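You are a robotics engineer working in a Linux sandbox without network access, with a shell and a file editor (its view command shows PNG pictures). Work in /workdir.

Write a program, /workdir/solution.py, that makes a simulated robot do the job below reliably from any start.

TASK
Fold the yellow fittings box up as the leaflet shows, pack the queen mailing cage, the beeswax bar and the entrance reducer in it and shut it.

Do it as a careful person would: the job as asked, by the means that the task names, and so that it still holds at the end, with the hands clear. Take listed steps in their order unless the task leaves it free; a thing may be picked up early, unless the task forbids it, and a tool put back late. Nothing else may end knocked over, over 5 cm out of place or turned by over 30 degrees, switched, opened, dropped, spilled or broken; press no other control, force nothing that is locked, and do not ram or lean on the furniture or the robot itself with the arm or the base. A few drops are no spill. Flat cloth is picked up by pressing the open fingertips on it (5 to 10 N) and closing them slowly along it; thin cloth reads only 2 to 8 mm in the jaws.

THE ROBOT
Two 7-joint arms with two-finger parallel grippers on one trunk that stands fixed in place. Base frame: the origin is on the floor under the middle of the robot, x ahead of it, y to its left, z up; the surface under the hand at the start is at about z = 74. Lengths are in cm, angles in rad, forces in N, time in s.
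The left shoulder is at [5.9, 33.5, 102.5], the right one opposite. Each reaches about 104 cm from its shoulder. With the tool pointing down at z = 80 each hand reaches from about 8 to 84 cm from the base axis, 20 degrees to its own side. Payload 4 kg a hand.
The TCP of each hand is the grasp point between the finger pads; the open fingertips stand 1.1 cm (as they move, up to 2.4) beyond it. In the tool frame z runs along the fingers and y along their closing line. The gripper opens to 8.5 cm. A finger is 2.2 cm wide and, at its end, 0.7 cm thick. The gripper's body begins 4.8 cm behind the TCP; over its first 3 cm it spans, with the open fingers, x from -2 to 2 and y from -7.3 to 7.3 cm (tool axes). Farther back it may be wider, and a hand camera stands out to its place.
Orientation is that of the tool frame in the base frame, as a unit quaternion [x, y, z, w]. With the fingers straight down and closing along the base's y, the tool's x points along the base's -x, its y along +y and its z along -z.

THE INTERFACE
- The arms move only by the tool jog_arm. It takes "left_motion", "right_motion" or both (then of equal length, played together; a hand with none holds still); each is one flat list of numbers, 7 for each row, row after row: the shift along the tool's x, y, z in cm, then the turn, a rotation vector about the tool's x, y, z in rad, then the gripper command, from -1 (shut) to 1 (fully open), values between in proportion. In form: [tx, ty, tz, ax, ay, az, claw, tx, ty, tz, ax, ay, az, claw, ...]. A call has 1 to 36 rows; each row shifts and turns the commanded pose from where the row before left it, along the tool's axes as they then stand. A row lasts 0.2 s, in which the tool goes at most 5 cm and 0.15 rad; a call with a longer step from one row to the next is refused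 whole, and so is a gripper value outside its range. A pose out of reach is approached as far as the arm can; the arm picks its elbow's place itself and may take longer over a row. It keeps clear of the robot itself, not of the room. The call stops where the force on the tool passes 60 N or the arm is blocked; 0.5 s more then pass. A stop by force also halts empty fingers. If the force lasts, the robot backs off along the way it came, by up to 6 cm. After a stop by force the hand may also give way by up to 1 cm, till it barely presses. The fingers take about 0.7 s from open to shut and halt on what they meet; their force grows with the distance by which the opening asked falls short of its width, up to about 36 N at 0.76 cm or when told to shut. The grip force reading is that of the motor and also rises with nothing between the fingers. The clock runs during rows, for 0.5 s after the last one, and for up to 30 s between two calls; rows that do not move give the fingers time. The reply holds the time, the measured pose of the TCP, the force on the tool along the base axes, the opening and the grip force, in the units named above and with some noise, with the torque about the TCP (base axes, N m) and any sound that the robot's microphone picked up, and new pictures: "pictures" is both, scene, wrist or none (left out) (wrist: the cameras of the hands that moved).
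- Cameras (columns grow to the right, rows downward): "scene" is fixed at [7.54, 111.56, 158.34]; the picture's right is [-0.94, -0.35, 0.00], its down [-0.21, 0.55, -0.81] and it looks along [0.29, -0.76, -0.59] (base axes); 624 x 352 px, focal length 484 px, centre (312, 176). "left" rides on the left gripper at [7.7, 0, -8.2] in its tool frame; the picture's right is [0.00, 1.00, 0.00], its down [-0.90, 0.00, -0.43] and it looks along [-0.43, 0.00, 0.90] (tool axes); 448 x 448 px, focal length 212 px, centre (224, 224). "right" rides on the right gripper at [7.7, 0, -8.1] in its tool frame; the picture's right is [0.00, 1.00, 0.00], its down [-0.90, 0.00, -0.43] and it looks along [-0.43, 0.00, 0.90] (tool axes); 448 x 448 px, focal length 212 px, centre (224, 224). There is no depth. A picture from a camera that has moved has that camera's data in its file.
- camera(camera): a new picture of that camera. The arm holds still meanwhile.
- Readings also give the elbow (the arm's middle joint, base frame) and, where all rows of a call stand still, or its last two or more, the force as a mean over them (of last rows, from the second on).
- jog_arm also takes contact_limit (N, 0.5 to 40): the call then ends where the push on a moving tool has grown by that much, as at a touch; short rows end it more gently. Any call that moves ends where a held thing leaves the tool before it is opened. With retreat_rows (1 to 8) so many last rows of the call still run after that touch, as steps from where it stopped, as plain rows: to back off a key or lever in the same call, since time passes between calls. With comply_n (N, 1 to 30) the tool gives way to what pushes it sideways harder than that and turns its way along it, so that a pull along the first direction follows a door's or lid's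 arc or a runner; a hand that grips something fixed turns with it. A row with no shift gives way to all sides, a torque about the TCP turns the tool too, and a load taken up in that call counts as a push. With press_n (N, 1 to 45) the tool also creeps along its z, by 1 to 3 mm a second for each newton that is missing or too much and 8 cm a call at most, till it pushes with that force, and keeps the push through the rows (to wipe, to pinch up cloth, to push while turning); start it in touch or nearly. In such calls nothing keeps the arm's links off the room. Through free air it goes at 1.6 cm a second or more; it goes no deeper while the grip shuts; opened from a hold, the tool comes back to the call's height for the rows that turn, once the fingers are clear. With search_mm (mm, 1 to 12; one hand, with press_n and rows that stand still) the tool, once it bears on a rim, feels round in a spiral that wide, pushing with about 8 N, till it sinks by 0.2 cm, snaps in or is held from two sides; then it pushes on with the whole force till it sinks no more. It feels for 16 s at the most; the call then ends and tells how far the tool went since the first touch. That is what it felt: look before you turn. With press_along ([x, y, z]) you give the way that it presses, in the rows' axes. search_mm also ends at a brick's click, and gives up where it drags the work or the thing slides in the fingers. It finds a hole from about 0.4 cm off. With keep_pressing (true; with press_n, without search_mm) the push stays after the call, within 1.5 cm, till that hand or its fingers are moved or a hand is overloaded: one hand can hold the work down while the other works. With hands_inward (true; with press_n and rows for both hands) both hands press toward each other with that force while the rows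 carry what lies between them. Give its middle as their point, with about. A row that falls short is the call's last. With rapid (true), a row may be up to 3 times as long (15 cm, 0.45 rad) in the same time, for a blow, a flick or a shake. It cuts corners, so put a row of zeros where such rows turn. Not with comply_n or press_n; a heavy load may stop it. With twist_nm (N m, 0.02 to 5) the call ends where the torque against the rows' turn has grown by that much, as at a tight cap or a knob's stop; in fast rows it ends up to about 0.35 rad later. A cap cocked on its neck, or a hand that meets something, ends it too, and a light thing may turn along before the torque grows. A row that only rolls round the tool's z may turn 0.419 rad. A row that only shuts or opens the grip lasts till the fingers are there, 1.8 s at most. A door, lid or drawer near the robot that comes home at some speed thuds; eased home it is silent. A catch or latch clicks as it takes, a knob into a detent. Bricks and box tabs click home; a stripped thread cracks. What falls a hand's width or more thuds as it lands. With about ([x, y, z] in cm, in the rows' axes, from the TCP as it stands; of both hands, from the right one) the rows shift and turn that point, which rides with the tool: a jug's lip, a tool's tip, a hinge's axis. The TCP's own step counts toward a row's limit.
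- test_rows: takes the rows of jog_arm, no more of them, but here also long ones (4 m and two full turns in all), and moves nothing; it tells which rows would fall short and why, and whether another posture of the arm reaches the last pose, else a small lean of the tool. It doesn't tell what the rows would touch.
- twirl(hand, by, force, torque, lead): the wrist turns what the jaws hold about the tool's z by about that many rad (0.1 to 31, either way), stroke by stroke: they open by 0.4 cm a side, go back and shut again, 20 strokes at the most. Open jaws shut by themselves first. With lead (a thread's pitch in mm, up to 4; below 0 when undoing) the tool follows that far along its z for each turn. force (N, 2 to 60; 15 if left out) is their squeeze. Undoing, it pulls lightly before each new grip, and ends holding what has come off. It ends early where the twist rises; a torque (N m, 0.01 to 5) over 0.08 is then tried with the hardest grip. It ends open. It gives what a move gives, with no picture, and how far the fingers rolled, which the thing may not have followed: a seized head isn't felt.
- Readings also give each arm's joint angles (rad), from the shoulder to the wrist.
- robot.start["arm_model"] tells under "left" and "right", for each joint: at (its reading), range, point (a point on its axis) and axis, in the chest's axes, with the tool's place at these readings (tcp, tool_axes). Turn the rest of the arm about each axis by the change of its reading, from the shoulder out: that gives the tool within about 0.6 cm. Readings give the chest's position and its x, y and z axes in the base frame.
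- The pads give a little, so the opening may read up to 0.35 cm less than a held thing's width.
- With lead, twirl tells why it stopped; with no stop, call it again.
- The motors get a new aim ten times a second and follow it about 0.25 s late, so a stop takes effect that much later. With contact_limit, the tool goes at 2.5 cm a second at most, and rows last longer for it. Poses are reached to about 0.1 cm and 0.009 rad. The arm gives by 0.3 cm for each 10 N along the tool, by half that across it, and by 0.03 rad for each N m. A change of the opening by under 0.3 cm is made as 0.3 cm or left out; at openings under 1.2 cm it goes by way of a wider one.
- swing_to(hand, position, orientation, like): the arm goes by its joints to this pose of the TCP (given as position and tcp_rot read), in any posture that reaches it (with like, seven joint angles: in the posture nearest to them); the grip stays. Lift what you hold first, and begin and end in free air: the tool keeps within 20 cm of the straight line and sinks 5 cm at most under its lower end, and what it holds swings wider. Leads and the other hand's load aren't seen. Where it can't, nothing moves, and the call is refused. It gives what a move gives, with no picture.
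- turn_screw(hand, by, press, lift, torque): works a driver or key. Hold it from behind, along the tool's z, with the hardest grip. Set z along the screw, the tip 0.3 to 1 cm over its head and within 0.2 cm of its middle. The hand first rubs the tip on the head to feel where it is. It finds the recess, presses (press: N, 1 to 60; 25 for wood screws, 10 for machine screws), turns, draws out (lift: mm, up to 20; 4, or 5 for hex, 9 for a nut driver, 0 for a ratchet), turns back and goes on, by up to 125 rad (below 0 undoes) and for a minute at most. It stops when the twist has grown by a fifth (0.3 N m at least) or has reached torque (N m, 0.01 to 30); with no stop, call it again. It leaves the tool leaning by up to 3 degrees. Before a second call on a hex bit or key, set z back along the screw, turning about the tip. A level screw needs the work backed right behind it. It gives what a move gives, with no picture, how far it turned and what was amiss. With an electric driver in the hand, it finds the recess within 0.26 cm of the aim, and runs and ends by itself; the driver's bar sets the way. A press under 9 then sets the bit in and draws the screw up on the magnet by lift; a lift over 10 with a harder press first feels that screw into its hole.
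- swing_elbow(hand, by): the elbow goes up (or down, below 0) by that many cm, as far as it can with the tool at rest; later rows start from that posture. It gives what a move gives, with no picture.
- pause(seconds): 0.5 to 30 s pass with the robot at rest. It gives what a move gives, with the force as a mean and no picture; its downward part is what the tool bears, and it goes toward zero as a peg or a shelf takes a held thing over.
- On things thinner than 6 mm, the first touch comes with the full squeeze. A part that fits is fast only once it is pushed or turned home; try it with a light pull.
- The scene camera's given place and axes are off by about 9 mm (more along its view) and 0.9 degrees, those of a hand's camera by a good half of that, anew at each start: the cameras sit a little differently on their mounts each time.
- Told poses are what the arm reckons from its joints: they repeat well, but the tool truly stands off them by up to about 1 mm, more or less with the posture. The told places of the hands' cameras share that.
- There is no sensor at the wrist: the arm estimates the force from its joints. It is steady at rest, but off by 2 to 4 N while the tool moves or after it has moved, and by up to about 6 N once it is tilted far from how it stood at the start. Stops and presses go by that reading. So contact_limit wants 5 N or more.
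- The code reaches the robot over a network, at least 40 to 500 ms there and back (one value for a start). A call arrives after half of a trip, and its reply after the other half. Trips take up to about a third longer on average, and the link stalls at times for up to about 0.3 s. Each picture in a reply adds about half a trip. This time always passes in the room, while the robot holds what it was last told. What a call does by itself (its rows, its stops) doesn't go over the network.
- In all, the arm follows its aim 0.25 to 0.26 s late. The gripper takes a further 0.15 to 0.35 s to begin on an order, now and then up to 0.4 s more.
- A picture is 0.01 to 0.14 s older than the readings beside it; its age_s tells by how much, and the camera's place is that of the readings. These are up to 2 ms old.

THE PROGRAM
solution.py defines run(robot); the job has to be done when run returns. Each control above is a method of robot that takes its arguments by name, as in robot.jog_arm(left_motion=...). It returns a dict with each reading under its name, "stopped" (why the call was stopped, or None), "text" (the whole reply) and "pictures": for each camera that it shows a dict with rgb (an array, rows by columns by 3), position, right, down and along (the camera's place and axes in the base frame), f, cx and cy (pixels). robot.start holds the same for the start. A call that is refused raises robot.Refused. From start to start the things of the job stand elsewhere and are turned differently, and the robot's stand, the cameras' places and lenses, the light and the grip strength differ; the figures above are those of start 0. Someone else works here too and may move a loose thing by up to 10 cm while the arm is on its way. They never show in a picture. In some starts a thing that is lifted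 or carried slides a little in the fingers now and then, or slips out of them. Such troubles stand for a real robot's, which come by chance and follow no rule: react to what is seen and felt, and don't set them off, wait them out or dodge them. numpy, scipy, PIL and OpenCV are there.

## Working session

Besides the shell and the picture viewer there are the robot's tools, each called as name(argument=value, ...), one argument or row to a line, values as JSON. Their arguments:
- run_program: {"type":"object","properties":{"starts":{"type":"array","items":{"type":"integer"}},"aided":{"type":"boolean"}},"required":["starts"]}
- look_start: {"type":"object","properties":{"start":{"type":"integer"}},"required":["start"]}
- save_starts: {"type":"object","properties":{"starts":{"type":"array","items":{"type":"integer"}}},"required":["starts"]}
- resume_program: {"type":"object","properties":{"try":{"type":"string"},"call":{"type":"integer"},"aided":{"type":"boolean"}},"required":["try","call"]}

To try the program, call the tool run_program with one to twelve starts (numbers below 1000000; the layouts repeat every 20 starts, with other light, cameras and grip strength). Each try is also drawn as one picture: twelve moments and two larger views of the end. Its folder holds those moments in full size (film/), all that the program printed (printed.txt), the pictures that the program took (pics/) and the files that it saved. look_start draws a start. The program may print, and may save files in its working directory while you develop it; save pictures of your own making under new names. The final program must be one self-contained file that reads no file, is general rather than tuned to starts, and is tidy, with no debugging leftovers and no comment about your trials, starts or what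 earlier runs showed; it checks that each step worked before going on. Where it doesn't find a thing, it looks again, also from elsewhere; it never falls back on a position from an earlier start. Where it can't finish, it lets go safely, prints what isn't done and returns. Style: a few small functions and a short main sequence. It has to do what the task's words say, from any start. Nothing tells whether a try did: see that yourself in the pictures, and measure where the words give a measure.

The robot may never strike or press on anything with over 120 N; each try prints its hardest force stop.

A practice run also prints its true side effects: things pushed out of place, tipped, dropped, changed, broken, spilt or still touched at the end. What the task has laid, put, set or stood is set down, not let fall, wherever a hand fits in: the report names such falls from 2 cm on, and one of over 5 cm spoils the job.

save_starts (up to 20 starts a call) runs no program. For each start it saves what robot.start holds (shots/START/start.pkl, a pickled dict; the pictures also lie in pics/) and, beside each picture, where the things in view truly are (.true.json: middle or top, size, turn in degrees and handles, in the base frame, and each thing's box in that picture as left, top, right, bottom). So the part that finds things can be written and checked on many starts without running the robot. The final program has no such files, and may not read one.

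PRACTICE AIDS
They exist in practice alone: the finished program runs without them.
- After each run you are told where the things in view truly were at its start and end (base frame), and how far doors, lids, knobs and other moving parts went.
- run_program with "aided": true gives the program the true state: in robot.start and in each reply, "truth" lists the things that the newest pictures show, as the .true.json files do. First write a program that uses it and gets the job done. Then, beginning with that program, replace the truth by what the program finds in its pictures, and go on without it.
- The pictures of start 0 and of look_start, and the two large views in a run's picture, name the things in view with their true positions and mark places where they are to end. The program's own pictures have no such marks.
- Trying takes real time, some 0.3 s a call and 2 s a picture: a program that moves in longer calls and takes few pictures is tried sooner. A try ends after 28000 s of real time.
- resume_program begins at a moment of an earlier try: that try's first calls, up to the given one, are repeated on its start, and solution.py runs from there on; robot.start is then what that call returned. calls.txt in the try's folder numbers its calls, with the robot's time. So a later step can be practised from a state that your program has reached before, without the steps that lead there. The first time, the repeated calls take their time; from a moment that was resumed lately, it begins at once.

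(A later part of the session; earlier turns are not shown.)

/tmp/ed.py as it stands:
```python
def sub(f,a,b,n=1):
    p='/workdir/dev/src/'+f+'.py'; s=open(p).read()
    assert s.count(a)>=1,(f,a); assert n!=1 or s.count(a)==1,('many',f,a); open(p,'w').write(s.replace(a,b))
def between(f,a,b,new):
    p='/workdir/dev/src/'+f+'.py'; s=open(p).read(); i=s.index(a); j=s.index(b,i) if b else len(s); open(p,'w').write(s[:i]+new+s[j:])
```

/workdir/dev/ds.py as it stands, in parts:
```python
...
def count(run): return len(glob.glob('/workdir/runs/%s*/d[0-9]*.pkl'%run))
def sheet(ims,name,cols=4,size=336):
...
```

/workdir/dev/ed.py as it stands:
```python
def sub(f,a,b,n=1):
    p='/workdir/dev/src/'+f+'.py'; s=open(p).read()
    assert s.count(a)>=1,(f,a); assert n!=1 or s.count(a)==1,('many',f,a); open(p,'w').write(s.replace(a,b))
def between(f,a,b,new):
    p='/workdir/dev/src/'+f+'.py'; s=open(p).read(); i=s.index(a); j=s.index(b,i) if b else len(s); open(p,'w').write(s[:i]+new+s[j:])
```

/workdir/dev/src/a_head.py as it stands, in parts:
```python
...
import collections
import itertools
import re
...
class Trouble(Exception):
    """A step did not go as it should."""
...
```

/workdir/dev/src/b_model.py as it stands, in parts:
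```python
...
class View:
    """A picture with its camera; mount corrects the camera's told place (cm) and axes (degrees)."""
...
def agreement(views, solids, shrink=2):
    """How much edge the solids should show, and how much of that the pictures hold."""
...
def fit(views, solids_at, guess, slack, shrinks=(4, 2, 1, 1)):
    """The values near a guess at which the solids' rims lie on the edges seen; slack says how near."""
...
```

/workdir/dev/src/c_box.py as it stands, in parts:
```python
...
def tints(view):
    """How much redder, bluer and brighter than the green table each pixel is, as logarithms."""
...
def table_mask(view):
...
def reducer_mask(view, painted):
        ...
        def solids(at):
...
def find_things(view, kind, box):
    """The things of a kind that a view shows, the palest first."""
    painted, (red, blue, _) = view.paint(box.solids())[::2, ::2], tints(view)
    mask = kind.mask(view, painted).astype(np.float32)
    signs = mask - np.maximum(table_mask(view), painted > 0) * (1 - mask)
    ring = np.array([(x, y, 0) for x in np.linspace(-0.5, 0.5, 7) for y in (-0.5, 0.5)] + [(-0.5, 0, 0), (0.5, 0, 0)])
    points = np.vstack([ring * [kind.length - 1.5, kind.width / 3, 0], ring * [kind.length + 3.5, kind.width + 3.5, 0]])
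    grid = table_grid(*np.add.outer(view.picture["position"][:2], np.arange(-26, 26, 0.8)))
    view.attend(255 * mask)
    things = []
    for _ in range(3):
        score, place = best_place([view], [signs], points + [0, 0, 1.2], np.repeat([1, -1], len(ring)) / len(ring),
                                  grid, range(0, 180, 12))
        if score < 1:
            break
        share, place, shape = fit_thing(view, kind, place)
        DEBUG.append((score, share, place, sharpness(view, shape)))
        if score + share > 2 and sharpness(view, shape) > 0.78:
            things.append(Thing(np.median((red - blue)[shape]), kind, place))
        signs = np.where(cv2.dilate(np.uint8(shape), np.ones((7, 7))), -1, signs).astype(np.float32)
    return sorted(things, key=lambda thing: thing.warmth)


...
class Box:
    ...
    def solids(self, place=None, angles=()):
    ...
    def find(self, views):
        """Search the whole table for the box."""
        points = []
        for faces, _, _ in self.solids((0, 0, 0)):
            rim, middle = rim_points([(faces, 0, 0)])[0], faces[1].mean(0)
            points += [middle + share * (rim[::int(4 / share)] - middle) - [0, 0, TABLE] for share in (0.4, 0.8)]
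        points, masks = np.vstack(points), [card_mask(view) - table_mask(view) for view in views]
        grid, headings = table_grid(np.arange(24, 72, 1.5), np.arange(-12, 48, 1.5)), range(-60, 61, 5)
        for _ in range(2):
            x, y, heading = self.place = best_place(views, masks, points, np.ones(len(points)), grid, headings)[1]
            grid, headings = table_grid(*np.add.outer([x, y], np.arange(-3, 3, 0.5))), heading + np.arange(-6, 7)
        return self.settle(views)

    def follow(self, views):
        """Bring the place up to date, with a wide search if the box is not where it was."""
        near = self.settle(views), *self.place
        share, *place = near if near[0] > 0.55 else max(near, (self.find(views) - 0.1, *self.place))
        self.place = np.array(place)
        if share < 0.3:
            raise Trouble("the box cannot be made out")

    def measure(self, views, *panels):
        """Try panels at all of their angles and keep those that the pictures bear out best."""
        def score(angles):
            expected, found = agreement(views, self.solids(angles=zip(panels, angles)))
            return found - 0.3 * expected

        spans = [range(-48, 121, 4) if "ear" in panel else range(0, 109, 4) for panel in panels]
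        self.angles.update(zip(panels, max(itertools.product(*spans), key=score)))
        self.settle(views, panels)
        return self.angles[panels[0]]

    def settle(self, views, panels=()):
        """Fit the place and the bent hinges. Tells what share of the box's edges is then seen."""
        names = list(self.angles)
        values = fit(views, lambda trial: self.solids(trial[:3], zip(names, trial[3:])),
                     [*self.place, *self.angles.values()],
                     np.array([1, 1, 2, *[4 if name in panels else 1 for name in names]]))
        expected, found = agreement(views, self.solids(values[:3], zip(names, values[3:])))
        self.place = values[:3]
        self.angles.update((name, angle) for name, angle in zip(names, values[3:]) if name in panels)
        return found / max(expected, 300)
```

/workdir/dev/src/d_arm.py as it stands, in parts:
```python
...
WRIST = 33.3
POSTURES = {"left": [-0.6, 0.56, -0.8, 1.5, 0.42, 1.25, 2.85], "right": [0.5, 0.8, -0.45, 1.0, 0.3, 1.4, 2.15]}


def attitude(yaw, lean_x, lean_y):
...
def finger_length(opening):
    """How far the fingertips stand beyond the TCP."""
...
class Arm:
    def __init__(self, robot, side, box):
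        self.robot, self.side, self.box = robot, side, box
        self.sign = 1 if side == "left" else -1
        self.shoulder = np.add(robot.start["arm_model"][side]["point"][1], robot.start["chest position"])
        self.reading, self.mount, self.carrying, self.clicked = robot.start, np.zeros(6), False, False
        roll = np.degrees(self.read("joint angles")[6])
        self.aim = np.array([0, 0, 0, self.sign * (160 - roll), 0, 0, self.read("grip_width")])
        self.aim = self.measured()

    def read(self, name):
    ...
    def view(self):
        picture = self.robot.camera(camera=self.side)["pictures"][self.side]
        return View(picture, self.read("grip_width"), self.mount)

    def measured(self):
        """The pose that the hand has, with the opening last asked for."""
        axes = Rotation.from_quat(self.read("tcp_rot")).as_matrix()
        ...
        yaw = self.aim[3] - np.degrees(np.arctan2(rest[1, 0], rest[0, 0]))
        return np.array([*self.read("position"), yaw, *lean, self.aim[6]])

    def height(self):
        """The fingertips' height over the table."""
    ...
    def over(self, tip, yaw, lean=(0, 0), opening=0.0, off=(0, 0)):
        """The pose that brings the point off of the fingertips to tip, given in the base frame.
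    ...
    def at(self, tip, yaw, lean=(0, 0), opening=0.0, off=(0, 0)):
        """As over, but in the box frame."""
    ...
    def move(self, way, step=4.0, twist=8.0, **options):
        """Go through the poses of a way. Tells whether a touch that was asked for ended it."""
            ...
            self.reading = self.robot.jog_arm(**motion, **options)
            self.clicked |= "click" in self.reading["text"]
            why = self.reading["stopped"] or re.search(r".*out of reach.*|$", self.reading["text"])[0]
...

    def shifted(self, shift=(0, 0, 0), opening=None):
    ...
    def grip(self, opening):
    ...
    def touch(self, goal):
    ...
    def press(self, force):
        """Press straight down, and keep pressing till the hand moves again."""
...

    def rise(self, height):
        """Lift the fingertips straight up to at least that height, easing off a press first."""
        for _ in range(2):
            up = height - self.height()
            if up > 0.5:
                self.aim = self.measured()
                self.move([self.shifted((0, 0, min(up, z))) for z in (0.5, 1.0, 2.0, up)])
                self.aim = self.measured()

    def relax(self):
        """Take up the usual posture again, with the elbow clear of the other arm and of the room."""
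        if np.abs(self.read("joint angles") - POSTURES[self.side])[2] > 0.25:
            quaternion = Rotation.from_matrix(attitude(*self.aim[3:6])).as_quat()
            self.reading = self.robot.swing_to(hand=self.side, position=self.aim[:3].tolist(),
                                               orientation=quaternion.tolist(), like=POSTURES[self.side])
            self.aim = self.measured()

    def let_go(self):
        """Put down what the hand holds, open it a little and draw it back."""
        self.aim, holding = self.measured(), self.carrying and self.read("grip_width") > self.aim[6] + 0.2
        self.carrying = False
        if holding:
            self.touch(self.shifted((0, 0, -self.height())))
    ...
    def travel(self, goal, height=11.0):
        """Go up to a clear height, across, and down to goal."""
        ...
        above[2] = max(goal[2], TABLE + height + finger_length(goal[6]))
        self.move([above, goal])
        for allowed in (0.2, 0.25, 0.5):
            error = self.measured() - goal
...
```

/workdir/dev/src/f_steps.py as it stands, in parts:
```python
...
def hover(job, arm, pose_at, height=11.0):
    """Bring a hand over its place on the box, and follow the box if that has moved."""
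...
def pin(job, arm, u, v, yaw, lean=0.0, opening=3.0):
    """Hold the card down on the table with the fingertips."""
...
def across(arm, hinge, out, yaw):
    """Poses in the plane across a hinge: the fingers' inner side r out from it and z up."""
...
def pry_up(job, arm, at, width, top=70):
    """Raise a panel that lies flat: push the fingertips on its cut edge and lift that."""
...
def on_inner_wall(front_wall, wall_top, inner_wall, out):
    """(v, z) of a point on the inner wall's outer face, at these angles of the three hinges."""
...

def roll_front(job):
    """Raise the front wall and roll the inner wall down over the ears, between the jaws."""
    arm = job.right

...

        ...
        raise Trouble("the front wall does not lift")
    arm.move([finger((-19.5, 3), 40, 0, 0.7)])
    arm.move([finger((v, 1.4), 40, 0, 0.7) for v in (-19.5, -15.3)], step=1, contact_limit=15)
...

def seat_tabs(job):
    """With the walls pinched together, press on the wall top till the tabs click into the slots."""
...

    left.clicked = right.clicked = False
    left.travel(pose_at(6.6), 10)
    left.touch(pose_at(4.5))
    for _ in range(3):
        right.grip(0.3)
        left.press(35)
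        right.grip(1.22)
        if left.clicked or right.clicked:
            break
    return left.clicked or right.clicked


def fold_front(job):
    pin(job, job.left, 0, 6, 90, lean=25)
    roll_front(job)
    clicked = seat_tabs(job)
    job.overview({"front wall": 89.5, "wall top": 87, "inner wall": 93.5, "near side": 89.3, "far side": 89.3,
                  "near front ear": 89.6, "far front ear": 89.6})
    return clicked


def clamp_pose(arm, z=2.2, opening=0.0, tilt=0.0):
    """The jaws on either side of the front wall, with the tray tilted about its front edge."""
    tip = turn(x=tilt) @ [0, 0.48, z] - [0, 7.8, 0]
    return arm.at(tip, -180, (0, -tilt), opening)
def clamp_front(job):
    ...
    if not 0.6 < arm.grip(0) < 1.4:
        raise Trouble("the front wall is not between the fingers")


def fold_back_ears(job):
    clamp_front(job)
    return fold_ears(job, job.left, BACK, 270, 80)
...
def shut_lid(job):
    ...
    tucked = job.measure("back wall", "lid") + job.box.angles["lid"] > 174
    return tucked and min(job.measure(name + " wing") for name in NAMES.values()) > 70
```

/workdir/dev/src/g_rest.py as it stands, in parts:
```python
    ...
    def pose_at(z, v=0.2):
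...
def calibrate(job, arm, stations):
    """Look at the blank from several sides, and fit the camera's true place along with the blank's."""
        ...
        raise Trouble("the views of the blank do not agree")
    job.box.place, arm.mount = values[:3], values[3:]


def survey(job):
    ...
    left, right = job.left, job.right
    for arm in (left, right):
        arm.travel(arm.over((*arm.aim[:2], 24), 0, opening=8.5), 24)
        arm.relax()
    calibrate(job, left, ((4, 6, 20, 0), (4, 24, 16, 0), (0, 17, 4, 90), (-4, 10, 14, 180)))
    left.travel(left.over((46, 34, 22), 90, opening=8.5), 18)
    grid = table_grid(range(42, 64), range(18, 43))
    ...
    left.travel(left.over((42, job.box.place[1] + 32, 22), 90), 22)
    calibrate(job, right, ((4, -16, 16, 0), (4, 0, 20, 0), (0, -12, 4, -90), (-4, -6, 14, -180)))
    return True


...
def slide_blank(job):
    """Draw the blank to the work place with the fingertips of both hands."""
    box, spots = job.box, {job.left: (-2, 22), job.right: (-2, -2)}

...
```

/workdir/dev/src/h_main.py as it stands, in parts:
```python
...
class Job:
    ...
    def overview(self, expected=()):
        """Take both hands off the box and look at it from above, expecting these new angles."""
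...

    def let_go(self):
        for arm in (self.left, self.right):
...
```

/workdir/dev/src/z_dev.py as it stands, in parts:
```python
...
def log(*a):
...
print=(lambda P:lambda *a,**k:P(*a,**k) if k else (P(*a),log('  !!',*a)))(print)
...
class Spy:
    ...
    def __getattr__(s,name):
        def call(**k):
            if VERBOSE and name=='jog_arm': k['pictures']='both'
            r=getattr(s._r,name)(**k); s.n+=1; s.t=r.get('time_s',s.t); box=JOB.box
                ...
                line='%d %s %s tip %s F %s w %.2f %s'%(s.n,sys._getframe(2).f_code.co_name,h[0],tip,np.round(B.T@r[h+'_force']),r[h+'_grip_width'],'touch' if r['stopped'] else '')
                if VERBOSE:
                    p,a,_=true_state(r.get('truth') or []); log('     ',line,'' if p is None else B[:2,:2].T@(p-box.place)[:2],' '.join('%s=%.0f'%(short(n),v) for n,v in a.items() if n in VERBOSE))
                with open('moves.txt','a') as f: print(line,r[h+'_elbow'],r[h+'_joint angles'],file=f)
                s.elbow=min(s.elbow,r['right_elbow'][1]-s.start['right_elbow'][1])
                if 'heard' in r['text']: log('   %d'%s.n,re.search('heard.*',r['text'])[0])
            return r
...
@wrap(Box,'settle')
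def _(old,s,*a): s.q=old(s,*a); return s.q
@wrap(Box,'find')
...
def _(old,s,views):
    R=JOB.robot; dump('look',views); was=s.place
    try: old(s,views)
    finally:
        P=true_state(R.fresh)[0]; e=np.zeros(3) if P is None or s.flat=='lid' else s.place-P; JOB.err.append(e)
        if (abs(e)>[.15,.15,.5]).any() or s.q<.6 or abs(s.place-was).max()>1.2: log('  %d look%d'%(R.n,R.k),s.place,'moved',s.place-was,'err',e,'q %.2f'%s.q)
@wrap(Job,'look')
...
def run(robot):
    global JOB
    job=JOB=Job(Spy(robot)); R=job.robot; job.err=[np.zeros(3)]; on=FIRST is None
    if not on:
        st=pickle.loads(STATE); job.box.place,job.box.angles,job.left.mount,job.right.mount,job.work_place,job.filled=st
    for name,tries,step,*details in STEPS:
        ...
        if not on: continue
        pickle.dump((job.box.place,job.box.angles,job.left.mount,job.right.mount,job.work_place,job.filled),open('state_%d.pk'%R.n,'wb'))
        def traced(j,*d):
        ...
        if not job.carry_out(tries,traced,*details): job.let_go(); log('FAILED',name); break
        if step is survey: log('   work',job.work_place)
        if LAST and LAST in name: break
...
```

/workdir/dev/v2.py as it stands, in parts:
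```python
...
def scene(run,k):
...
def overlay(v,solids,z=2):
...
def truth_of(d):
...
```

```bash
cd /workdir; python3 - <<'E'
exec(open('/workdir/dev/ed.py').read())
sub('d_arm','''POSTURES = {"left": [-0.6, 0.56, -0.8, 1.5, 0.42, 1.25, 2.85], "right": [0.5, 0.8, -0.45, 1.0, 0.3, 1.4, 2.15]}
''','''SWIVEL = {"left": -0.8, "right": -0.35}
''')
sub('d_arm','''        self.reading, self.mount, self.carrying, self.clicked = robot.start, np.zeros(6), False, False
''','''        self.reading, self.carrying, self.clicks = robot.start, False, 0
        self.mount, self.offset = np.zeros(6), np.zeros(3)  # the errors of its camera's place and of its told poses
''')
sub('d_arm','''        return View(picture, self.read("grip_width"), self.mount)''','''        return View({**picture, "position": picture["position"] - self.offset}, self.read("grip_width"), self.mount)''')
sub('d_arm','''np.array([*self.read("position"), yaw,''','''np.array([*self.read("position") - self.offset, yaw,''')
sub('d_arm','''self.clicked |= "click" in self.reading["text"]''','''self.clicks += self.reading["text"].count("click")''')
between('d_arm','    def rise','    def let_go','''    def rise(self, height):
        """Lift the fingertips straight up to at least that height, easing off a press first."""
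        for _ in range(2):
            up = height - self.height()
            if up > 0.5:
                self.aim = self.measured()
                tip = self.aim[:3] + attitude(*self.aim[3:6])[:, 2] * finger_length(self.aim[6])
                top = self.over((*tip[:2], height), self.aim[3], self.aim[4:6], self.aim[6])
                self.move([self.shifted((0, 0, min(up, z))) for z in (0.5, 1.0, 2.0)] + [top])
                self.aim = self.measured()

    def relax(self):
        """Swing the elbow back to its usual side, where it is clear of the other arm and of the room."""
        joints = self.read("joint angles")
        missing = SWIVEL[self.side] - joints[2]
        if abs(missing) > 0.3 and not self.carrying:
            joints[2] = np.clip(joints[2] + 2 * missing, -3, 3)
            self.reading = self.robot.swing_to(hand=self.side, position=self.read("position").tolist(),
                                               orientation=self.read("tcp_rot").tolist(), like=joints.tolist())
            self.aim = self.measured()

''')
sub('d_arm','''        self.move([above, goal])
''','''        self.move([above])
        if height > 10:
            self.relax()
        self.move([goal])
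''')
sub('h_main','''            arm.relax()
''','')
sub('g_rest','''    for arm in (left, right):
        arm.travel(arm.over((*arm.aim[:2], 24), 0, opening=8.5), 24)
        arm.relax()
    calibrate(job, left, ((4, 6, 20, 0), (4, 24, 16, 0), (0, 17, 4, 90), (-4, 10, 14, 180)))
''','''    for arm in (left, right):
        arm.travel(arm.over((*arm.aim[:2], 24), 0, opening=8.5), 24)
    place = calibrate(job, left, ((4, 6, 20, 0), (4, 24, 16, 0), (0, 17, 4, 90), (-4, 10, 14, 180)))
''')
sub('g_rest','''    calibrate(job, right, ((4, -16, 16, 0), (4, 0, 20, 0), (0, -12, 4, -90), (-4, -6, 14, -180)))
    return True
''','''    gap = calibrate(job, right, ((4, -16, 16, 0), (4, 0, 20, 0), (0, -12, 4, -90), (-4, -6, 14, -180))) - place
    if np.linalg.norm(gap[:2]) > 0.7:
        return False
    right.offset[:2] += gap[:2]
    right.aim, job.box.place = right.measured(), place
    return True
''')
sub('g_rest','''    job.box.place, arm.mount = values[:3], values[3:]
''','''    job.box.place, arm.mount = values[:3], values[3:]
    return values[:3]
''')
sub('g_rest','job.left: (-2, 22)','job.left: (3, 22)')
between('f_steps','    left.clicked = right','def clamp_pose','''    left.travel(pose_at(6.6), 10)
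    left.touch(pose_at(4.5))
    for _ in range(3):
        if left.clicks + right.clicks < 2:
            right.grip(0.3)
            left.press(35)
            right.grip(1.22)


def fold_front(job):
    pin(job, job.left, 0, 6, 90, lean=25)
    job.left.clicks = job.right.clicks = 0
    roll_front(job)
    seat_tabs(job)
    if not job.left.clicks + job.right.clicks:
        job.overview({"front wall": 50, "wall top": 55, "inner wall": 55})
        return False
    job.overview({"front wall": 89.5, "wall top": 87, "inner wall": 93.5, "near side": 89.3, "far side": 89.3,
                  "near front ear": 89.6, "far front ear": 89.6})
    return True


''')
between('f_steps','def roll_front','    arm.move([finger((-19.5, 3)','''def front_finger(arm, point, lean, opening, thickness=0.0):
    """The pose that brings the finger on the box's side to a point (v, z)."""
    return arm.at((4.5, *point), -180, (0, -lean), opening, (0, -opening / 2 - thickness))


def lift_front(job):
    """Bend the front panels up till a finger fits under their edge."""
    arm, angles = job.right, job.box.angles
    for _ in range(5):
        if angles.get("front wall", 0) < 30:
            pry_up(job, arm, across(arm, (0, -7.65), (0, -1), -90), 10.0, top=60)
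            angles.update({"front wall": 8, "wall top": 12})
        hover(job, arm, lambda z: front_finger(arm, (-19.5, z), 40, 0, 0.7))
        if on_inner_wall(job.measure("front wall", "wall top"), angles["wall top"], 0, 4.5)[1] > 2.0:
            return
    raise Trouble("the front wall does not lift")


def roll_front(job):
    """Raise the front wall and roll the inner wall down over the ears, between the jaws."""
    arm = job.right
    finger = functools.partial(front_finger, arm)
''')
sub('f_steps','''    roll_front(job)
''','''    lift_front(job)
    roll_front(job)
''')
sub('a_head','import itertools','import functools\nimport itertools')
sub('f_steps','''        raise Trouble("the front wall is not between the fingers")
''','''        raise Trouble("the front wall is not between the fingers")
    if np.any(np.abs(job.box.place - job.work_place) > [2, 2, 5]):
        job.box.place = job.work_place
        arm.move([clamp_pose(arm)], step=0.5, twist=1)
''')
sub('f_steps','NAMES.values()) > 70','NAMES.values()) > 45')
sub('z_dev','job.work_place,job.filled=st','job.work_place,job.filled,job.right.offset=st; job.right.aim=job.right.measured()')
sub('z_dev','job.work_place,job.filled),','job.work_place,job.filled,job.right.offset),')
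sub('z_dev',"""                if 'heard' in r['text']""","""                if r['stopped'] and 'as was asked' not in r['stopped'] and 'held thing' not in r['stopped']: log('   %d STOP'%s.n,r['stopped'][:200])
                if 'heard' in r['text']""")
sub('z_dev',"s.elbow=min(s.elbow,r['right_elbow'][1]-s.start['right_elbow'][1])","s.elbow=min(s.elbow,r['right_elbow'][1]+38)")
sub('z_dev',"(abs(e)>[.15,.15,.5]).any() or s.q<.6 or abs(s.place-was).max()>1.2","(abs(e)>[.3,.3,.8]).any() or s.q<.5")
sub('z_dev',"log('   work',job.work_place)","log('   work',job.work_place,job.right.offset)")
sub('z_dev',"if VERBOSE and name=='jog_arm'","verbose=VERBOSE and VERBOSE[0] in JOB.stage\n            if verbose and name=='jog_arm'")
sub('z_dev',"                if VERBOSE:","                if verbose:")
sub('z_dev',"job.err=[np.zeros(3)];","job.err=[np.zeros(3)]; job.stage='';")
E
dev/mk3 None "'tabs'" "('tabs','front wall','wall top','inner wall','near front ear','far front ear')"
```

```text
(no output)
```

run_program(
  starts=[2,3],
  aided=true,
)

```text
start 2: the program ran to its end; ended at 664 s after 335 calls; force stops 0; side effects: none; picture: runs/051_start2/film.png
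truly, at the start (base frame, cm): yellow fittings box middle [47.1, 25.6, 74.1], turned -9.0 degrees; queen mailing cage middle [42.2, -8.5, 75.0], turned 167.0 degrees; yellow fittings box inside top [47.1, 25.7, 74.3], turned -9.0 degrees; beeswax bar middle [42.8, 0.0, 74.9], turned 92.0 degrees; entrance reducer middle [63.9, -2.1, 74.9], turned -123.0 degrees; yellow fittings box back wall middle [48.7, 35.5, 74.1], turned to -0.0 degrees (shut 90.0, open 0.0); yellow fittings box right back ear middle [59.6, 33.7, 74.1], turned to 0.0 degrees (shut 90.0, open 0.0); yellow fittings box lid middle [50.3, 44.9, 74.1], turned to 0.0 degrees (shut 90.0, open 0.0); yellow fittings box right lid wing middle [60.2, 43.6, 74.1], turned to 0.0 degrees (shut 90.0, open 0.0); yellow fittings box right side middle [58.0, 23.8, 74.1], turned to 0.0 degrees (shut 90.0, open 0.0); yellow fittings box left back ear middle [37.8, 37.2, 74.1], turned to 0.0 degrees (shut 90.0, open 0.0); yellow fittings box left lid wing middle [40.4, 46.8, 74.1], turned to 0.0 degrees (shut 90.0, open 0.0); yellow fittings box left side middle [36.2, 27.3, 74.1], turned to 0.0 degrees (shut 90.0, open 0.0); yellow fittings box lid flap middle [51.7, 53.9, 74.1], turned to 0.0 degrees (shut 90.0, open 0.0); yellow fittings box front wall middle [45.5, 15.6, 74.1], turned to -0.0 degrees (shut 90.0, open 0.0); fittings box leaflet middle [80.0, 40.5, 87.3], turned -74.0 degrees
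truly, at the end (base frame, cm): yellow fittings box middle [44.3, 20.3, 74.2], turned 1.0 degrees; queen mailing cage middle [42.2, -8.5, 75.0], turned 167.0 degrees; yellow fittings box inside top [44.3, 20.5, 74.3], turned 1.0 degrees; beeswax bar middle [54.8, -12.2, 74.9], turned 180.0 degrees; entrance reducer middle [63.9, -2.1, 74.9], turned -123.0 degrees; yellow fittings box wall top middle [44.4, 13.0, 78.9], turned to 92.8 degrees (shut 90.0, open 0.0); yellow fittings box right front ear middle [50.2, 13.1, 76.6], turned to 89.6 degrees (shut 90.0, open 0.0); yellow fittings box front wall middle [44.4, 12.6, 76.6], turned to 89.4 degrees (shut 90.0, open 0.0); yellow fittings box inner wall middle [44.4, 13.3, 76.6], turned to 86.3 degrees (shut 90.0, open 0.0); yellow fittings box right lid wing middle [54.0, 40.4, 74.2], turned to 0.6 degrees (shut 90.0, open 0.0); yellow fittings box lid middle [44.0, 39.9, 74.1], turned to 0.0 degrees (shut 90.0, open 0.0); yellow fittings box right back ear middle [54.2, 30.1, 76.5], turned to -31.1 degrees (shut 90.0, open 0.0); yellow fittings box lid flap middle [43.8, 49.0, 74.2], turned to 0.6 degrees (shut 90.0, open 0.0); yellow fittings box right side middle [53.0, 20.5, 76.6], turned to 89.7 degrees (shut 90.0, open 0.0); yellow fittings box back wall middle [44.1, 30.4, 74.2], turned to -0.0 degrees (shut 90.0, open 0.0); yellow fittings box left lid wing middle [33.9, 40.1, 74.2], turned to 0.3 degrees (shut 90.0, open 0.0)
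truly, parts that move: yellow fittings box back wall turns from 90 (shut) to 0 (open) degrees: -0 at the start, -1.4 to 0.4 on the way, -0 at the end; yellow fittings box right back ear turns from 90 (shut) to 0 (open) degrees: 0 at the start, -62.7 to 0.3 on the way, -31.1 at the end; yellow fittings box lid turns from 90 (shut) to 0 (open) degrees: 0 at the start, -0.4 to 0 on the way, 0 at the end; yellow fittings box right lid wing turns from 90 (shut) to 0 (open) degrees: 0 at the start, 0 to 0.7 on the way, 0.6 at the end; yellow fittings box right side turns from 90 (shut) to 0 (open) degrees: 0 at the start, 0 to 156.7 on the way, 89.7 at the end; yellow fittings box left back ear turns from 90 (shut) to 0 (open) degrees: 0 at the start, -73.6 to 0.1 on the way, -35.9 at the end; yellow fittings box left lid wing turns from 90 (shut) to 0 (open) degrees: 0 at the start, 0 to 0.4 on the way, 0.3 at the end; yellow fittings box left side turns from 90 (shut) to 0 (open) degrees: 0 at the start, 0 to 159.5 on the way, 89.7 at the end
clear_away: the thing is no longer where it was

start 3: the program ran to its end; ended at 611 s after 323 calls; force stops 0; side effects: none; picture: runs/051_start3/film.png
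truly, at the start (base frame, cm): yellow fittings box middle [58.8, 3.2, 74.2], turned 1.0 degrees; queen mailing cage middle [43.7, -24.8, 75.0], turned -91.0 degrees; yellow fittings box inside top [58.8, 3.4, 74.3], turned 1.0 degrees; beeswax bar middle [51.6, -24.8, 74.9], turned 68.0 degrees; entrance reducer middle [63.5, -13.3, 75.2], turned -106.0 degrees; yellow fittings box left back ear middle [47.5, 13.1, 74.2], turned to 0.0 degrees (shut 90.0, open 0.0); yellow fittings box left side middle [47.7, 3.0, 74.2], turned to -0.0 degrees (shut 90.0, open 0.0); yellow fittings box left lid wing middle [48.4, 23.0, 74.1], turned to 0.0 degrees (shut 90.0, open 0.0); yellow fittings box back wall middle [58.6, 13.3, 74.1], turned to -0.0 degrees (shut 90.0, open 0.0); yellow fittings box left front ear middle [47.9, -7.2, 74.2], turned to -0.0 degrees (shut 90.0, open 0.0); yellow fittings box lid middle [58.4, 22.8, 74.1], turned to 0.0 degrees (shut 90.0, open 0.0); yellow fittings box inner wall middle [59.0, -12.3, 74.1], turned to 0.0 degrees (shut 90.0, open 0.0); yellow fittings box front wall middle [58.9, -6.9, 74.2], turned to -0.0 degrees (shut 90.0, open 0.0); yellow fittings box wall top middle [59.0, -9.6, 74.1], turned to 0.0 degrees (shut 90.0, open 0.0); yellow fittings box right back ear middle [69.6, 13.4, 74.2], turned to 0.0 degrees (shut 90.0, open 0.0); yellow fittings box lid flap middle [58.3, 31.9, 74.1], turned to 0.0 degrees (shut 90.0, open 0.0)
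truly, at the end (base frame, cm): yellow fittings box middle [44.9, 20.2, 74.1], turned 0.0 degrees; queen mailing cage middle [43.7, -24.8, 75.0], turned -91.0 degrees; yellow fittings box inside top [44.9, 20.4, 74.3], turned 0.0 degrees; beeswax bar middle [51.6, -24.8, 74.9], turned 68.0 degrees; entrance reducer middle [60.9, -28.0, 74.9], turned 0.0 degrees; yellow fittings box wall top middle [44.9, 12.9, 79.0], turned to 89.1 degrees (shut 90.0, open 0.0); yellow fittings box right front ear middle [50.7, 12.9, 76.6], turned to 89.6 degrees (shut 90.0, open 0.0); yellow fittings box front wall middle [44.9, 12.6, 76.6], turned to 89.4 degrees (shut 90.0, open 0.0); yellow fittings box inner wall middle [44.9, 13.3, 76.6], turned to 90.1 degrees (shut 90.0, open 0.0); yellow fittings box right lid wing middle [54.8, 40.2, 74.2], turned to 0.4 degrees (shut 90.0, open 0.0); yellow fittings box lid middle [44.8, 39.9, 74.1], turned to -0.0 degrees (shut 90.0, open 0.0); yellow fittings box right back ear middle [55.1, 29.8, 76.5], turned to -34.9 degrees (shut 90.0, open 0.0); yellow fittings box lid flap middle [44.7, 49.0, 74.2], turned to 0.3 degrees (shut 90.0, open 0.0); yellow fittings box right side middle [53.5, 20.3, 76.6], turned to 89.2 degrees (shut 90.0, open 0.0); yellow fittings box back wall middle [44.8, 30.3, 74.1], turned to 0.0 degrees (shut 90.0, open 0.0); yellow fittings box left lid wing middle [34.8, 40.1, 74.2], turned to 0.5 degrees (shut 90.0, open 0.0)
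truly, parts that move: yellow fittings box left back ear turns from 90 (shut) to 0 (open) degrees: 0 at the start, -72.7 to 0.3 on the way, -36.2 at the end; yellow fittings box left side turns from 90 (shut) to 0 (open) degrees: -0 at the start, -0 to 159.3 on the way, 89.2 at the end; yellow fittings box left lid wing turns from 90 (shut) to 0 (open) degrees: 0 at the start, 0 to 0.7 on the way, 0.5 at the end; yellow fittings box back wall turns from 90 (shut) to 0 (open) degrees: -0 at the start, -1.7 to 0.4 on the way, 0 at the end; yellow fittings box left front ear turns from 90 (shut) to 0 (open) degrees: -0 at the start, -72.7 to 104.5 on the way, 90 at the end; yellow fittings box lid turns from 90 (shut) to 0 (open) degrees: 0 at the start, -0.7 to 0 on the way, -0 at the end; yellow fittings box inner wall turns from 90 (shut) to 0 (open) degrees: 0 at the start, 0 to 121.7 on the way, 90.1 at the end; yellow fittings box front wall turns from 90 (shut) to 0 (open) degrees: -0 at the start, -0.1 to 91.9 on the way, 89.4 at the end
```

```bash
cd /workdir; dev/ll 2 150 | grep -v "rise\|travel"
```

```text
#### /workdir/runs/051_start3
   wide search [58.81  3.08  1.32] q 0.93
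0 find the blank:
   calib [58.76  3.28  1.02] err [-0.    0.04 -0.03] [ 0.04 -0.23  0.3  -0.22  0.15  0.22] [0.96, 0.99, 0.99, 0.99]
   calib [58.8   3.22  0.97] err [ 0.04 -0.02 -0.08] [ 0.29  0.38 -0.13  0.87 -0.25  0.07] [0.9, 0.95, 0.92, 0.93]
2 survey the table: ELBOW -15
   work [44. 20.  0.] [ 0.05 -0.06  0.  ]
44 clear the blank's way: 3:q0.2b0.2 3: 4:b0.1 4:e0.3 5:e0.2 => False
71 clear the blank's way: 6:q0.2b0.2 6: 7:b0.1 7:e0.1 8: 8: 9:q0.2b0.3 9:
84 slide the blank to the: => False
   wide search [48.52 18.82  2.81] q 0.96
102 slide the blank to the: => False
123 slide the blank to the: => False
144 slide the blank to the:
159 fold up the near side: NS=25/26(19 q0.90) NS=90(21 q0.87)
204 fold up the far side: FS=31/31(24 q0.79) FS=86/87(26 q0.85)
249 fold in the front ears: NFE=84/83(30 q0.90) FFE=82/82(30 q0.90)
      282 pin l tip [-0.11  4.97  1.92] F [1. 1. 0.] w 3.00  [-0.02 -0.  ] NFE=83 FFE=82 FW=0
      283 touch l tip [-0.07  5.01  0.79] F [1. 1. 0.] w 3.00 touch [-0.02 -0.  ] NFE=83 FFE=82 FW=0
      284 press l tip [0.13 5.01 0.7 ] F [-2.  1. 28.] w 2.19  [-0.04 -0.  ] FFE=82 NFE=83 FW=0 WT=-0
      289 pry_up r tip [ -0.02 -19.79   0.76] F [ 0. -1.  1.] w 2.97  [ 0.02 -0.05] IW=-0 WT=-0 FW=0 NFE=83 FFE=82
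      290 touch r tip [  0.02 -19.76   0.05] F [ 0. -0.  1.] w 2.97 touch [ 0.02 -0.05] IW=-0 WT=-0 FW=0 NFE=83 FFE=82
      291 pry_up r tip [  0.09 -18.82   0.06] F [ -4. -20.   5.] w 3.00  [0.06 0.03] IW=0 WT=0 FW=-0 FFE=82 NFE=83
      292 pry_up r tip [  0.07 -13.55   7.89] F [-1. -4.  1.] w 2.97  [0.06 0.13] IW=13 WT=38 FW=32 FFE=82 NFE=83
      293 pry_up r tip [  0.01 -20.39   9.35] F [-1.  1. -1.] w 2.97  [0.06 0.13] IW=1 WT=15 FFE=82 NFE=83 FW=10
      299 roll_front r tip [  4.49 -20.17   2.5 ] F [-0.  0.  1.] w 0.00  [-0.02 -0.06] IW=1 WT=15 FW=10 FFE=82 NFE=83
      300 roll_front r tip [  4.52 -15.97   0.94] F [-0. -0. -1.] w 0.00  [-0.02 -0.06] IW=2 WT=17 FW=15 FFE=82 NFE=82
      301 roll_front r tip [ 4.49 -9.04  6.38] F [ 0. -1.  3.] w 5.32  [ 0.02 -0.08] WT=30 IW=8 FFE=88 FW=82 NFE=88
      302 roll_front r tip [ 4.53 -5.96  4.46] F [-2. -4.  8.] w 5.43  [ 0.02 -0.08] FFE=102 WT=56 IW=18 FW=92 NFE=104
      303 roll_front r tip [ 4.6  -6.34  3.05] F [-1. -1.  2.] w 3.16 touch [ 0.02 -0.06] FFE=92 WT=53 IW=78 FW=89 NFE=92
      304 roll_front r tip [ 4.63 -7.39  2.17] F [-3. -5.  8.] w 0.92  [ 0.02 -0.06] FFE=90 WT=58 IW=122 FW=91 NFE=90
      309 touch l tip [-4.88 -7.03  5.67] F [1. 1. 2.] w 0.00 touch [0.06 0.2 ] FFE=90 WT=60 IW=119 FW=90 NFE=90
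      310 grip r tip [ 4.65 -7.15  1.95] F [-1. -0.  2.] w 0.92  [0.06 0.2 ] FFE=90 WT=60 IW=119 FW=90 NFE=90
      311 press l tip [-4.86 -6.96  5.35] F [-5.  6. 35.] w 0.00  [0.08 0.18] FFE=90 WT=78 IW=102 FW=90
      312 grip r tip [ 4.58 -7.17  1.93] F [-2. -2.  1.] w 1.24  [0.08 0.16] FFE=90 WT=86 IW=93 FW=89
   312 heard: click, click
      313 grip r tip [ 4.63 -7.13  2.07] F [-2. -0.  0.] w 3.43  [0.12 0.1 ] FFE=90 WT=90 IW=91 FW=89
277 roll the front wall ov: FW=3/10,WT=27/15(33 q0.62)
t 609 rms [0.03 0.06 0.14]
#### /workdir/runs/051_start2
   wide search [47.36 24.84 -9.65] q 0.87
0 find the blank:
   calib [47.14 25.73 -9.29] err [ 0.04  0.15 -0.08] [ 0.23 -0.5   0.2   0.2   0.5  -0.33] [0.95, 0.99, 0.98, 0.95]
   calib [47.12 25.41 -9.34] err [ 0.02 -0.17 -0.13] [-0.03  0.33 -0.38  0.61  0.37 -0.21] [0.96, 0.96, 0.96, 0.95]
2 survey the table:
   work [44. 20.  0.] [-0.02 -0.32  0.  ]
46 clear the blank's way: 3:q0.2b0.2 4:q0.1b0.1 => False
74 clear the blank's way: 5:q0.2b0.2 5:e0.2 6:q0.3b0.3 6:e0.1 7:e!56,16 8: => TROUBLE
  !! clear_away: the thing is no longer where it was
99 clear the blank's way: 10:q0.2b0.2 10:e0.1 11:q0.3b0.2 11:e0.1 12: 12:e0.2 13:q0.2b0.4 13:
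111 slide the blank to the: => False
128 slide the blank to the:
143 fold up the near side: NS=2/0(19 q0.94) NS=26/26(21 q0.89) NS=89(23 q0.88)
202 fold up the far side: FS=32/32(26 q0.73) FS=84/85(28 q0.85)
246 fold in the front ears: NFE=83/82(32 q0.86) FFE=80/81(32 q0.86)
      281 pin l tip [-0.03  4.98  1.91] F [0. 2. 1.] w 3.01  [-0.04 -0.11] NFE=82 FFE=81 FW=0
      282 touch l tip [0.06 5.   0.76] F [-2.  2.  3.] w 3.04 touch [-0.04 -0.11] FFE=81 NFE=82 FW=0
      283 press l tip [0.11 4.98 0.7 ] F [-4.  2. 29.] w 3.15  [-0.04 -0.11] FFE=81 NFE=82 FW=0
      288 pry_up r tip [ -0.05 -20.11   0.8 ] F [-1.  0.  1.] w 3.04  [-0.02 -0.17] IW=-0 WT=-0 FW=0 NFE=82 FFE=81
      289 touch r tip [ -0.1  -20.11   0.05] F [-1. -0.  1.] w 3.04 touch [-0.02 -0.17] IW=-0 WT=-0 FW=0 NFE=82 FFE=81
      290 pry_up r tip [  0.13 -18.94   0.08] F [ -3. -17.   5.] w 3.04  [ 0.03 -0.03] IW=0 WT=-0 FW=-0 FFE=80 NFE=82
      291 pry_up r tip [  0.02 -13.56   7.85] F [-1.  1. -1.] w 3.04  [0.05 0.03] IW=-2 WT=12 FW=1 NFE=82 FFE=80
      292 pry_up r tip [  0.04 -20.51   9.39] F [-1. -1. -1.] w 3.04  [0.05 0.03] IW=-2 WT=12 FFE=80 NFE=82 FW=1
      302 pry_up r tip [  0.01 -20.05   0.79] F [-1. -1.  1.] w 3.01  [-0.05 -0.17] IW=-2 WT=12 FW=1 FFE=80 NFE=82
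      303 touch r tip [ -0.06 -20.06   0.05] F [-1. -1.  1.] w 3.01 touch [-0.01 -0.19] IW=-2 WT=12 FW=1 NFE=82 FFE=80
      304 pry_up r tip [  0.07 -18.93   0.06] F [ -2. -16.   6.] w 3.01  [-0.01 -0.15] IW=-0 WT=12 FW=-0 FFE=80 NFE=82
      305 pry_up r tip [  0.01 -13.6    7.84] F [-1. -2. -2.] w 3.01  [-0.01 -0.11] IW=8 WT=29 FW=43 NFE=82 FFE=80
      306 pry_up r tip [  0.01 -20.52   9.4 ] F [-1. -1. -0.] w 3.01  [-0.01 -0.11] IW=0 WT=13 FW=16 FFE=80 NFE=82
   wide search [42.05 27.29 23.07] q 0.02
  311 look37 [44.27 21.01  0.62] moved [0.04 0.47 0.01] err [0.03 0.61 0.09] q 0.02
      312 roll_front r tip [  4.41 -20.3    2.51] F [-2. -0.  1.] w 0.00  [-0.03 -0.18] IW=0 WT=13 FW=16 FFE=80 NFE=82
      313 roll_front r tip [  4.5  -16.15   0.94] F [-1. -0. -1.] w 0.00  [-0.01 -0.18] IW=0 WT=13 FW=18 FFE=80 NFE=82
      314 roll_front r tip [ 4.46 -9.23  6.46] F [-1. -0.  1.] w 5.39  [-0.01 -0.18] IW=6 WT=26 FFE=88 FW=84 NFE=88
      315 roll_front r tip [ 4.42 -6.18  4.56] F [-1. -3.  8.] w 5.56  [-0.01 -0.18] FFE=105 WT=56 IW=15 FW=92 NFE=107
      316 roll_front r tip [ 4.53 -7.53  2.23] F [ 0. -2.  7.] w 0.94  [ 0.01 -0.16] FFE=90 WT=60 IW=118 FW=90 NFE=90
      321 touch l tip [-4.88 -6.98  5.56] F [0. 4. 2.] w 0.00 touch [ 0.01 -0.18] FFE=90 WT=59 IW=119 FW=90 NFE=90
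      322 grip r tip [ 4.56 -7.56  2.07] F [-0. -0. -0.] w 0.91  [ 0.01 -0.18] FFE=90 WT=60 IW=120 FW=90 NFE=90
      323 press l tip [-4.84 -7.08  5.34] F [-6.  9. 34.] w 0.00  [ 0.01 -0.2 ] FFE=90 WT=66 IW=113 FW=90 NFE=90
      324 grip r tip [ 4.51 -7.59  2.11] F [-1.  0. -0.] w 1.23  [ 0.01 -0.2 ] WT=91 IW=89 FW=90 NFE=90
   324 heard: click, click
      325 grip r tip [ 4.54 -7.5   2.22] F [-1. -0. -0.] w 3.57  [ 0.05 -0.23] WT=94 IW=87 FW=90 NFE=90
276 roll the front wall ov: FW=3/1,WT=7/12(35 q0.60) FW=18/16,WT=11/13(37 q0.58)
t 662 rms [0.06 0.19 0.19]
clear_away: the thing is no longer where it was
```

```bash
cd /workdir; python3 -c "
exec(open('dev/v2.py').read())
ims=[]
d,b,V=scene('051_start2',7); v=V[0]; ims+=[v.picture['rgb']]+[np.uint8(np.dstack([255*m]*3)) for m in (reducer_mask(v,0),table_mask(v))]
print([np.median(t) for t in tints(v)], v.rgb[60,350], v.rgb[200,100],v.rgb[10,440])
d,b,V=scene('051_start2',37); print(b.place,truth_of(d)[0]); ims+=[overlay(v,b.solids()) for v in V]
for sh in ((4,),(4,2,1,1),(2,1,1)):
    x=fit(V,lambda t:b.solids(t),b.place,np.array([1,1,2.]),sh); e,f=agreement(V,b.solids(x)); print(sh,x,f/e)
sheet(ims,'/tmp/m.png',5,330)"
```

```text
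[np.float64(0.1388106346130371), np.float64(-0.1715097427368164), np.float64(0.12124514579772949)] [253. 235. 117.] [83. 90. 67.] [179. 173. 134.]
[44.23 20.53  0.61] [44.24 20.4   0.53]
(4,) [44.31 20.71  0.09] 0.4989211
(4, 2, 1, 1) [44.28 20.56  0.55] 0.53854984
(2, 1, 1) [44.28 20.56  0.56] 0.5389498
```

View /tmp/m.png

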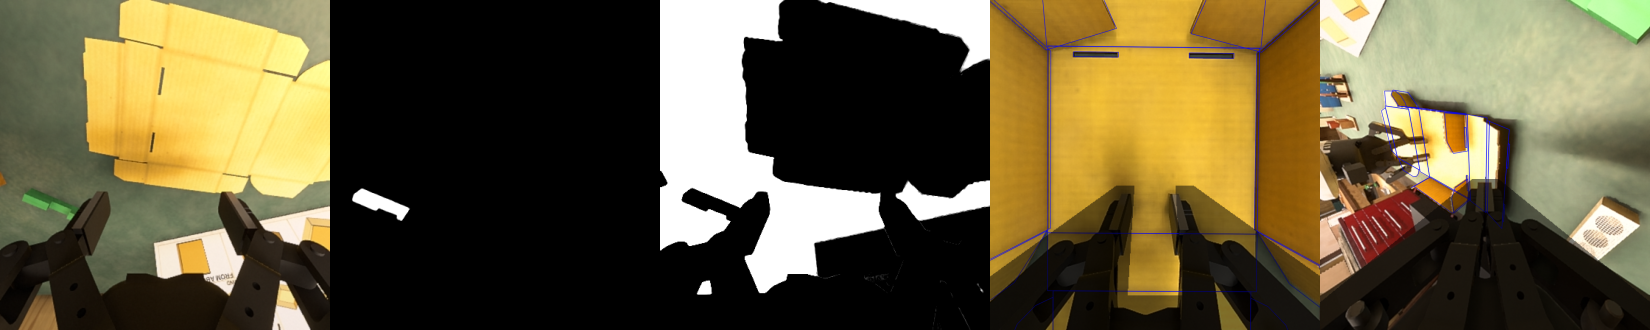

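```bash
cd /workdir; python3 -c "
exec(open('dev/v2.py').read())
d,b,V=scene('051_start2',37); p=b.place; names=list(b.angles); print(b.angles)
for sh in ((4,),(4,2),(4,2,1,1),(2,1,1)):
    so=lambda t:b.solids(t[:3],zip(names,t[3:]))
    x=fit(V,so,[*p,*b.angles.values()],np.array([1,1,2.]+[1]*len(names)),sh); e,f=agreement(V,so(x)); print(sh,x,f/e)
print(b.settle(V),b.place)
"
```

```text
{'near side': 82, 'near front ear': np.float64(82.9787118115375), 'near back ear': -34, 'far side': 82, 'far front ear': np.float64(79.70128069011342), 'far back ear': -34, 'front wall': 8, 'wall top': 12}
(4,) [ 44.29  20.89  -0.    81.88  82.9  -34.02  80.8   79.6  -33.63  12.8   14.65] 0.48882926
(4, 2) [ 44.28  20.99   0.49  81.69  82.95 -34.75  80.64  79.76 -33.23  13.03  14.55] 0.48356974
(4, 2, 1, 1) [ 44.27  21.01   0.62  81.4   82.84 -35.2   80.36  79.89 -33.28  13.36  14.55] 0.48548335
(2, 1, 1) [ 44.27  20.56   0.57  81.4   83.03 -35.06  80.42  79.64 -33.34   8.24  11.99] 0.53849304
0.48548335 [44.27 21.01  0.62]
```

```bash
cd /workdir; python3 - <<'E'
exec(open('/workdir/dev/ed.py').read())
between('c_box','    def follow','    def measure','''    def follow(self, views):
        """Bring the place up to date, searching ever more widely while the pictures fit badly."""
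        start, tries = self.place, []
        for search, enough in ((self.settle, 0.75), (functools.partial(self.settle, coarse=True), 0.45), (self.find, 0)):
            self.place = start
            tries.append((search(views) - 0.02 * len(tries), *self.place))
            if max(tries)[0] > enough:
                break
        share, *place = max(tries)
        self.place = np.array(place)
        if share < 0.3:
            raise Trouble("the box cannot be made out")

''')
sub('c_box','def settle(self, views, panels=()):','def settle(self, views, panels=(), coarse=False):')
sub('c_box','''for name in names]]))''','''for name in names]]), (4, 2, 1, 1)[not coarse:])''')
sub('c_box','''        return self.settle(views)

    def follow''','''        return self.settle(views, coarse=True)

    def follow''')
sub('c_box','if score + share > 2 and','if share > 0.6 and score + share > 2 and')
sub('d_arm','''        self.move([above])
        if height > 10:
            self.relax()
        self.move([goal])
''','''        self.move([above])
        if height > 10:
            self.relax()
        if np.linalg.norm(goal - self.aim) > 0.1:
            self.move([goal])
''')
sub('z_dev',"def _(old,s,*a): s.q=old(s,*a); return s.q","def _(old,s,*a,**k): q=old(s,*a,**k); s.q=q if len(a)>1 else max(q,getattr(s,'q',0)); return q")
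sub('z_dev',"was=s.place\n","was=s.place; s.q=0\n")
E
dev/mk3
```

```text
(no output)
```

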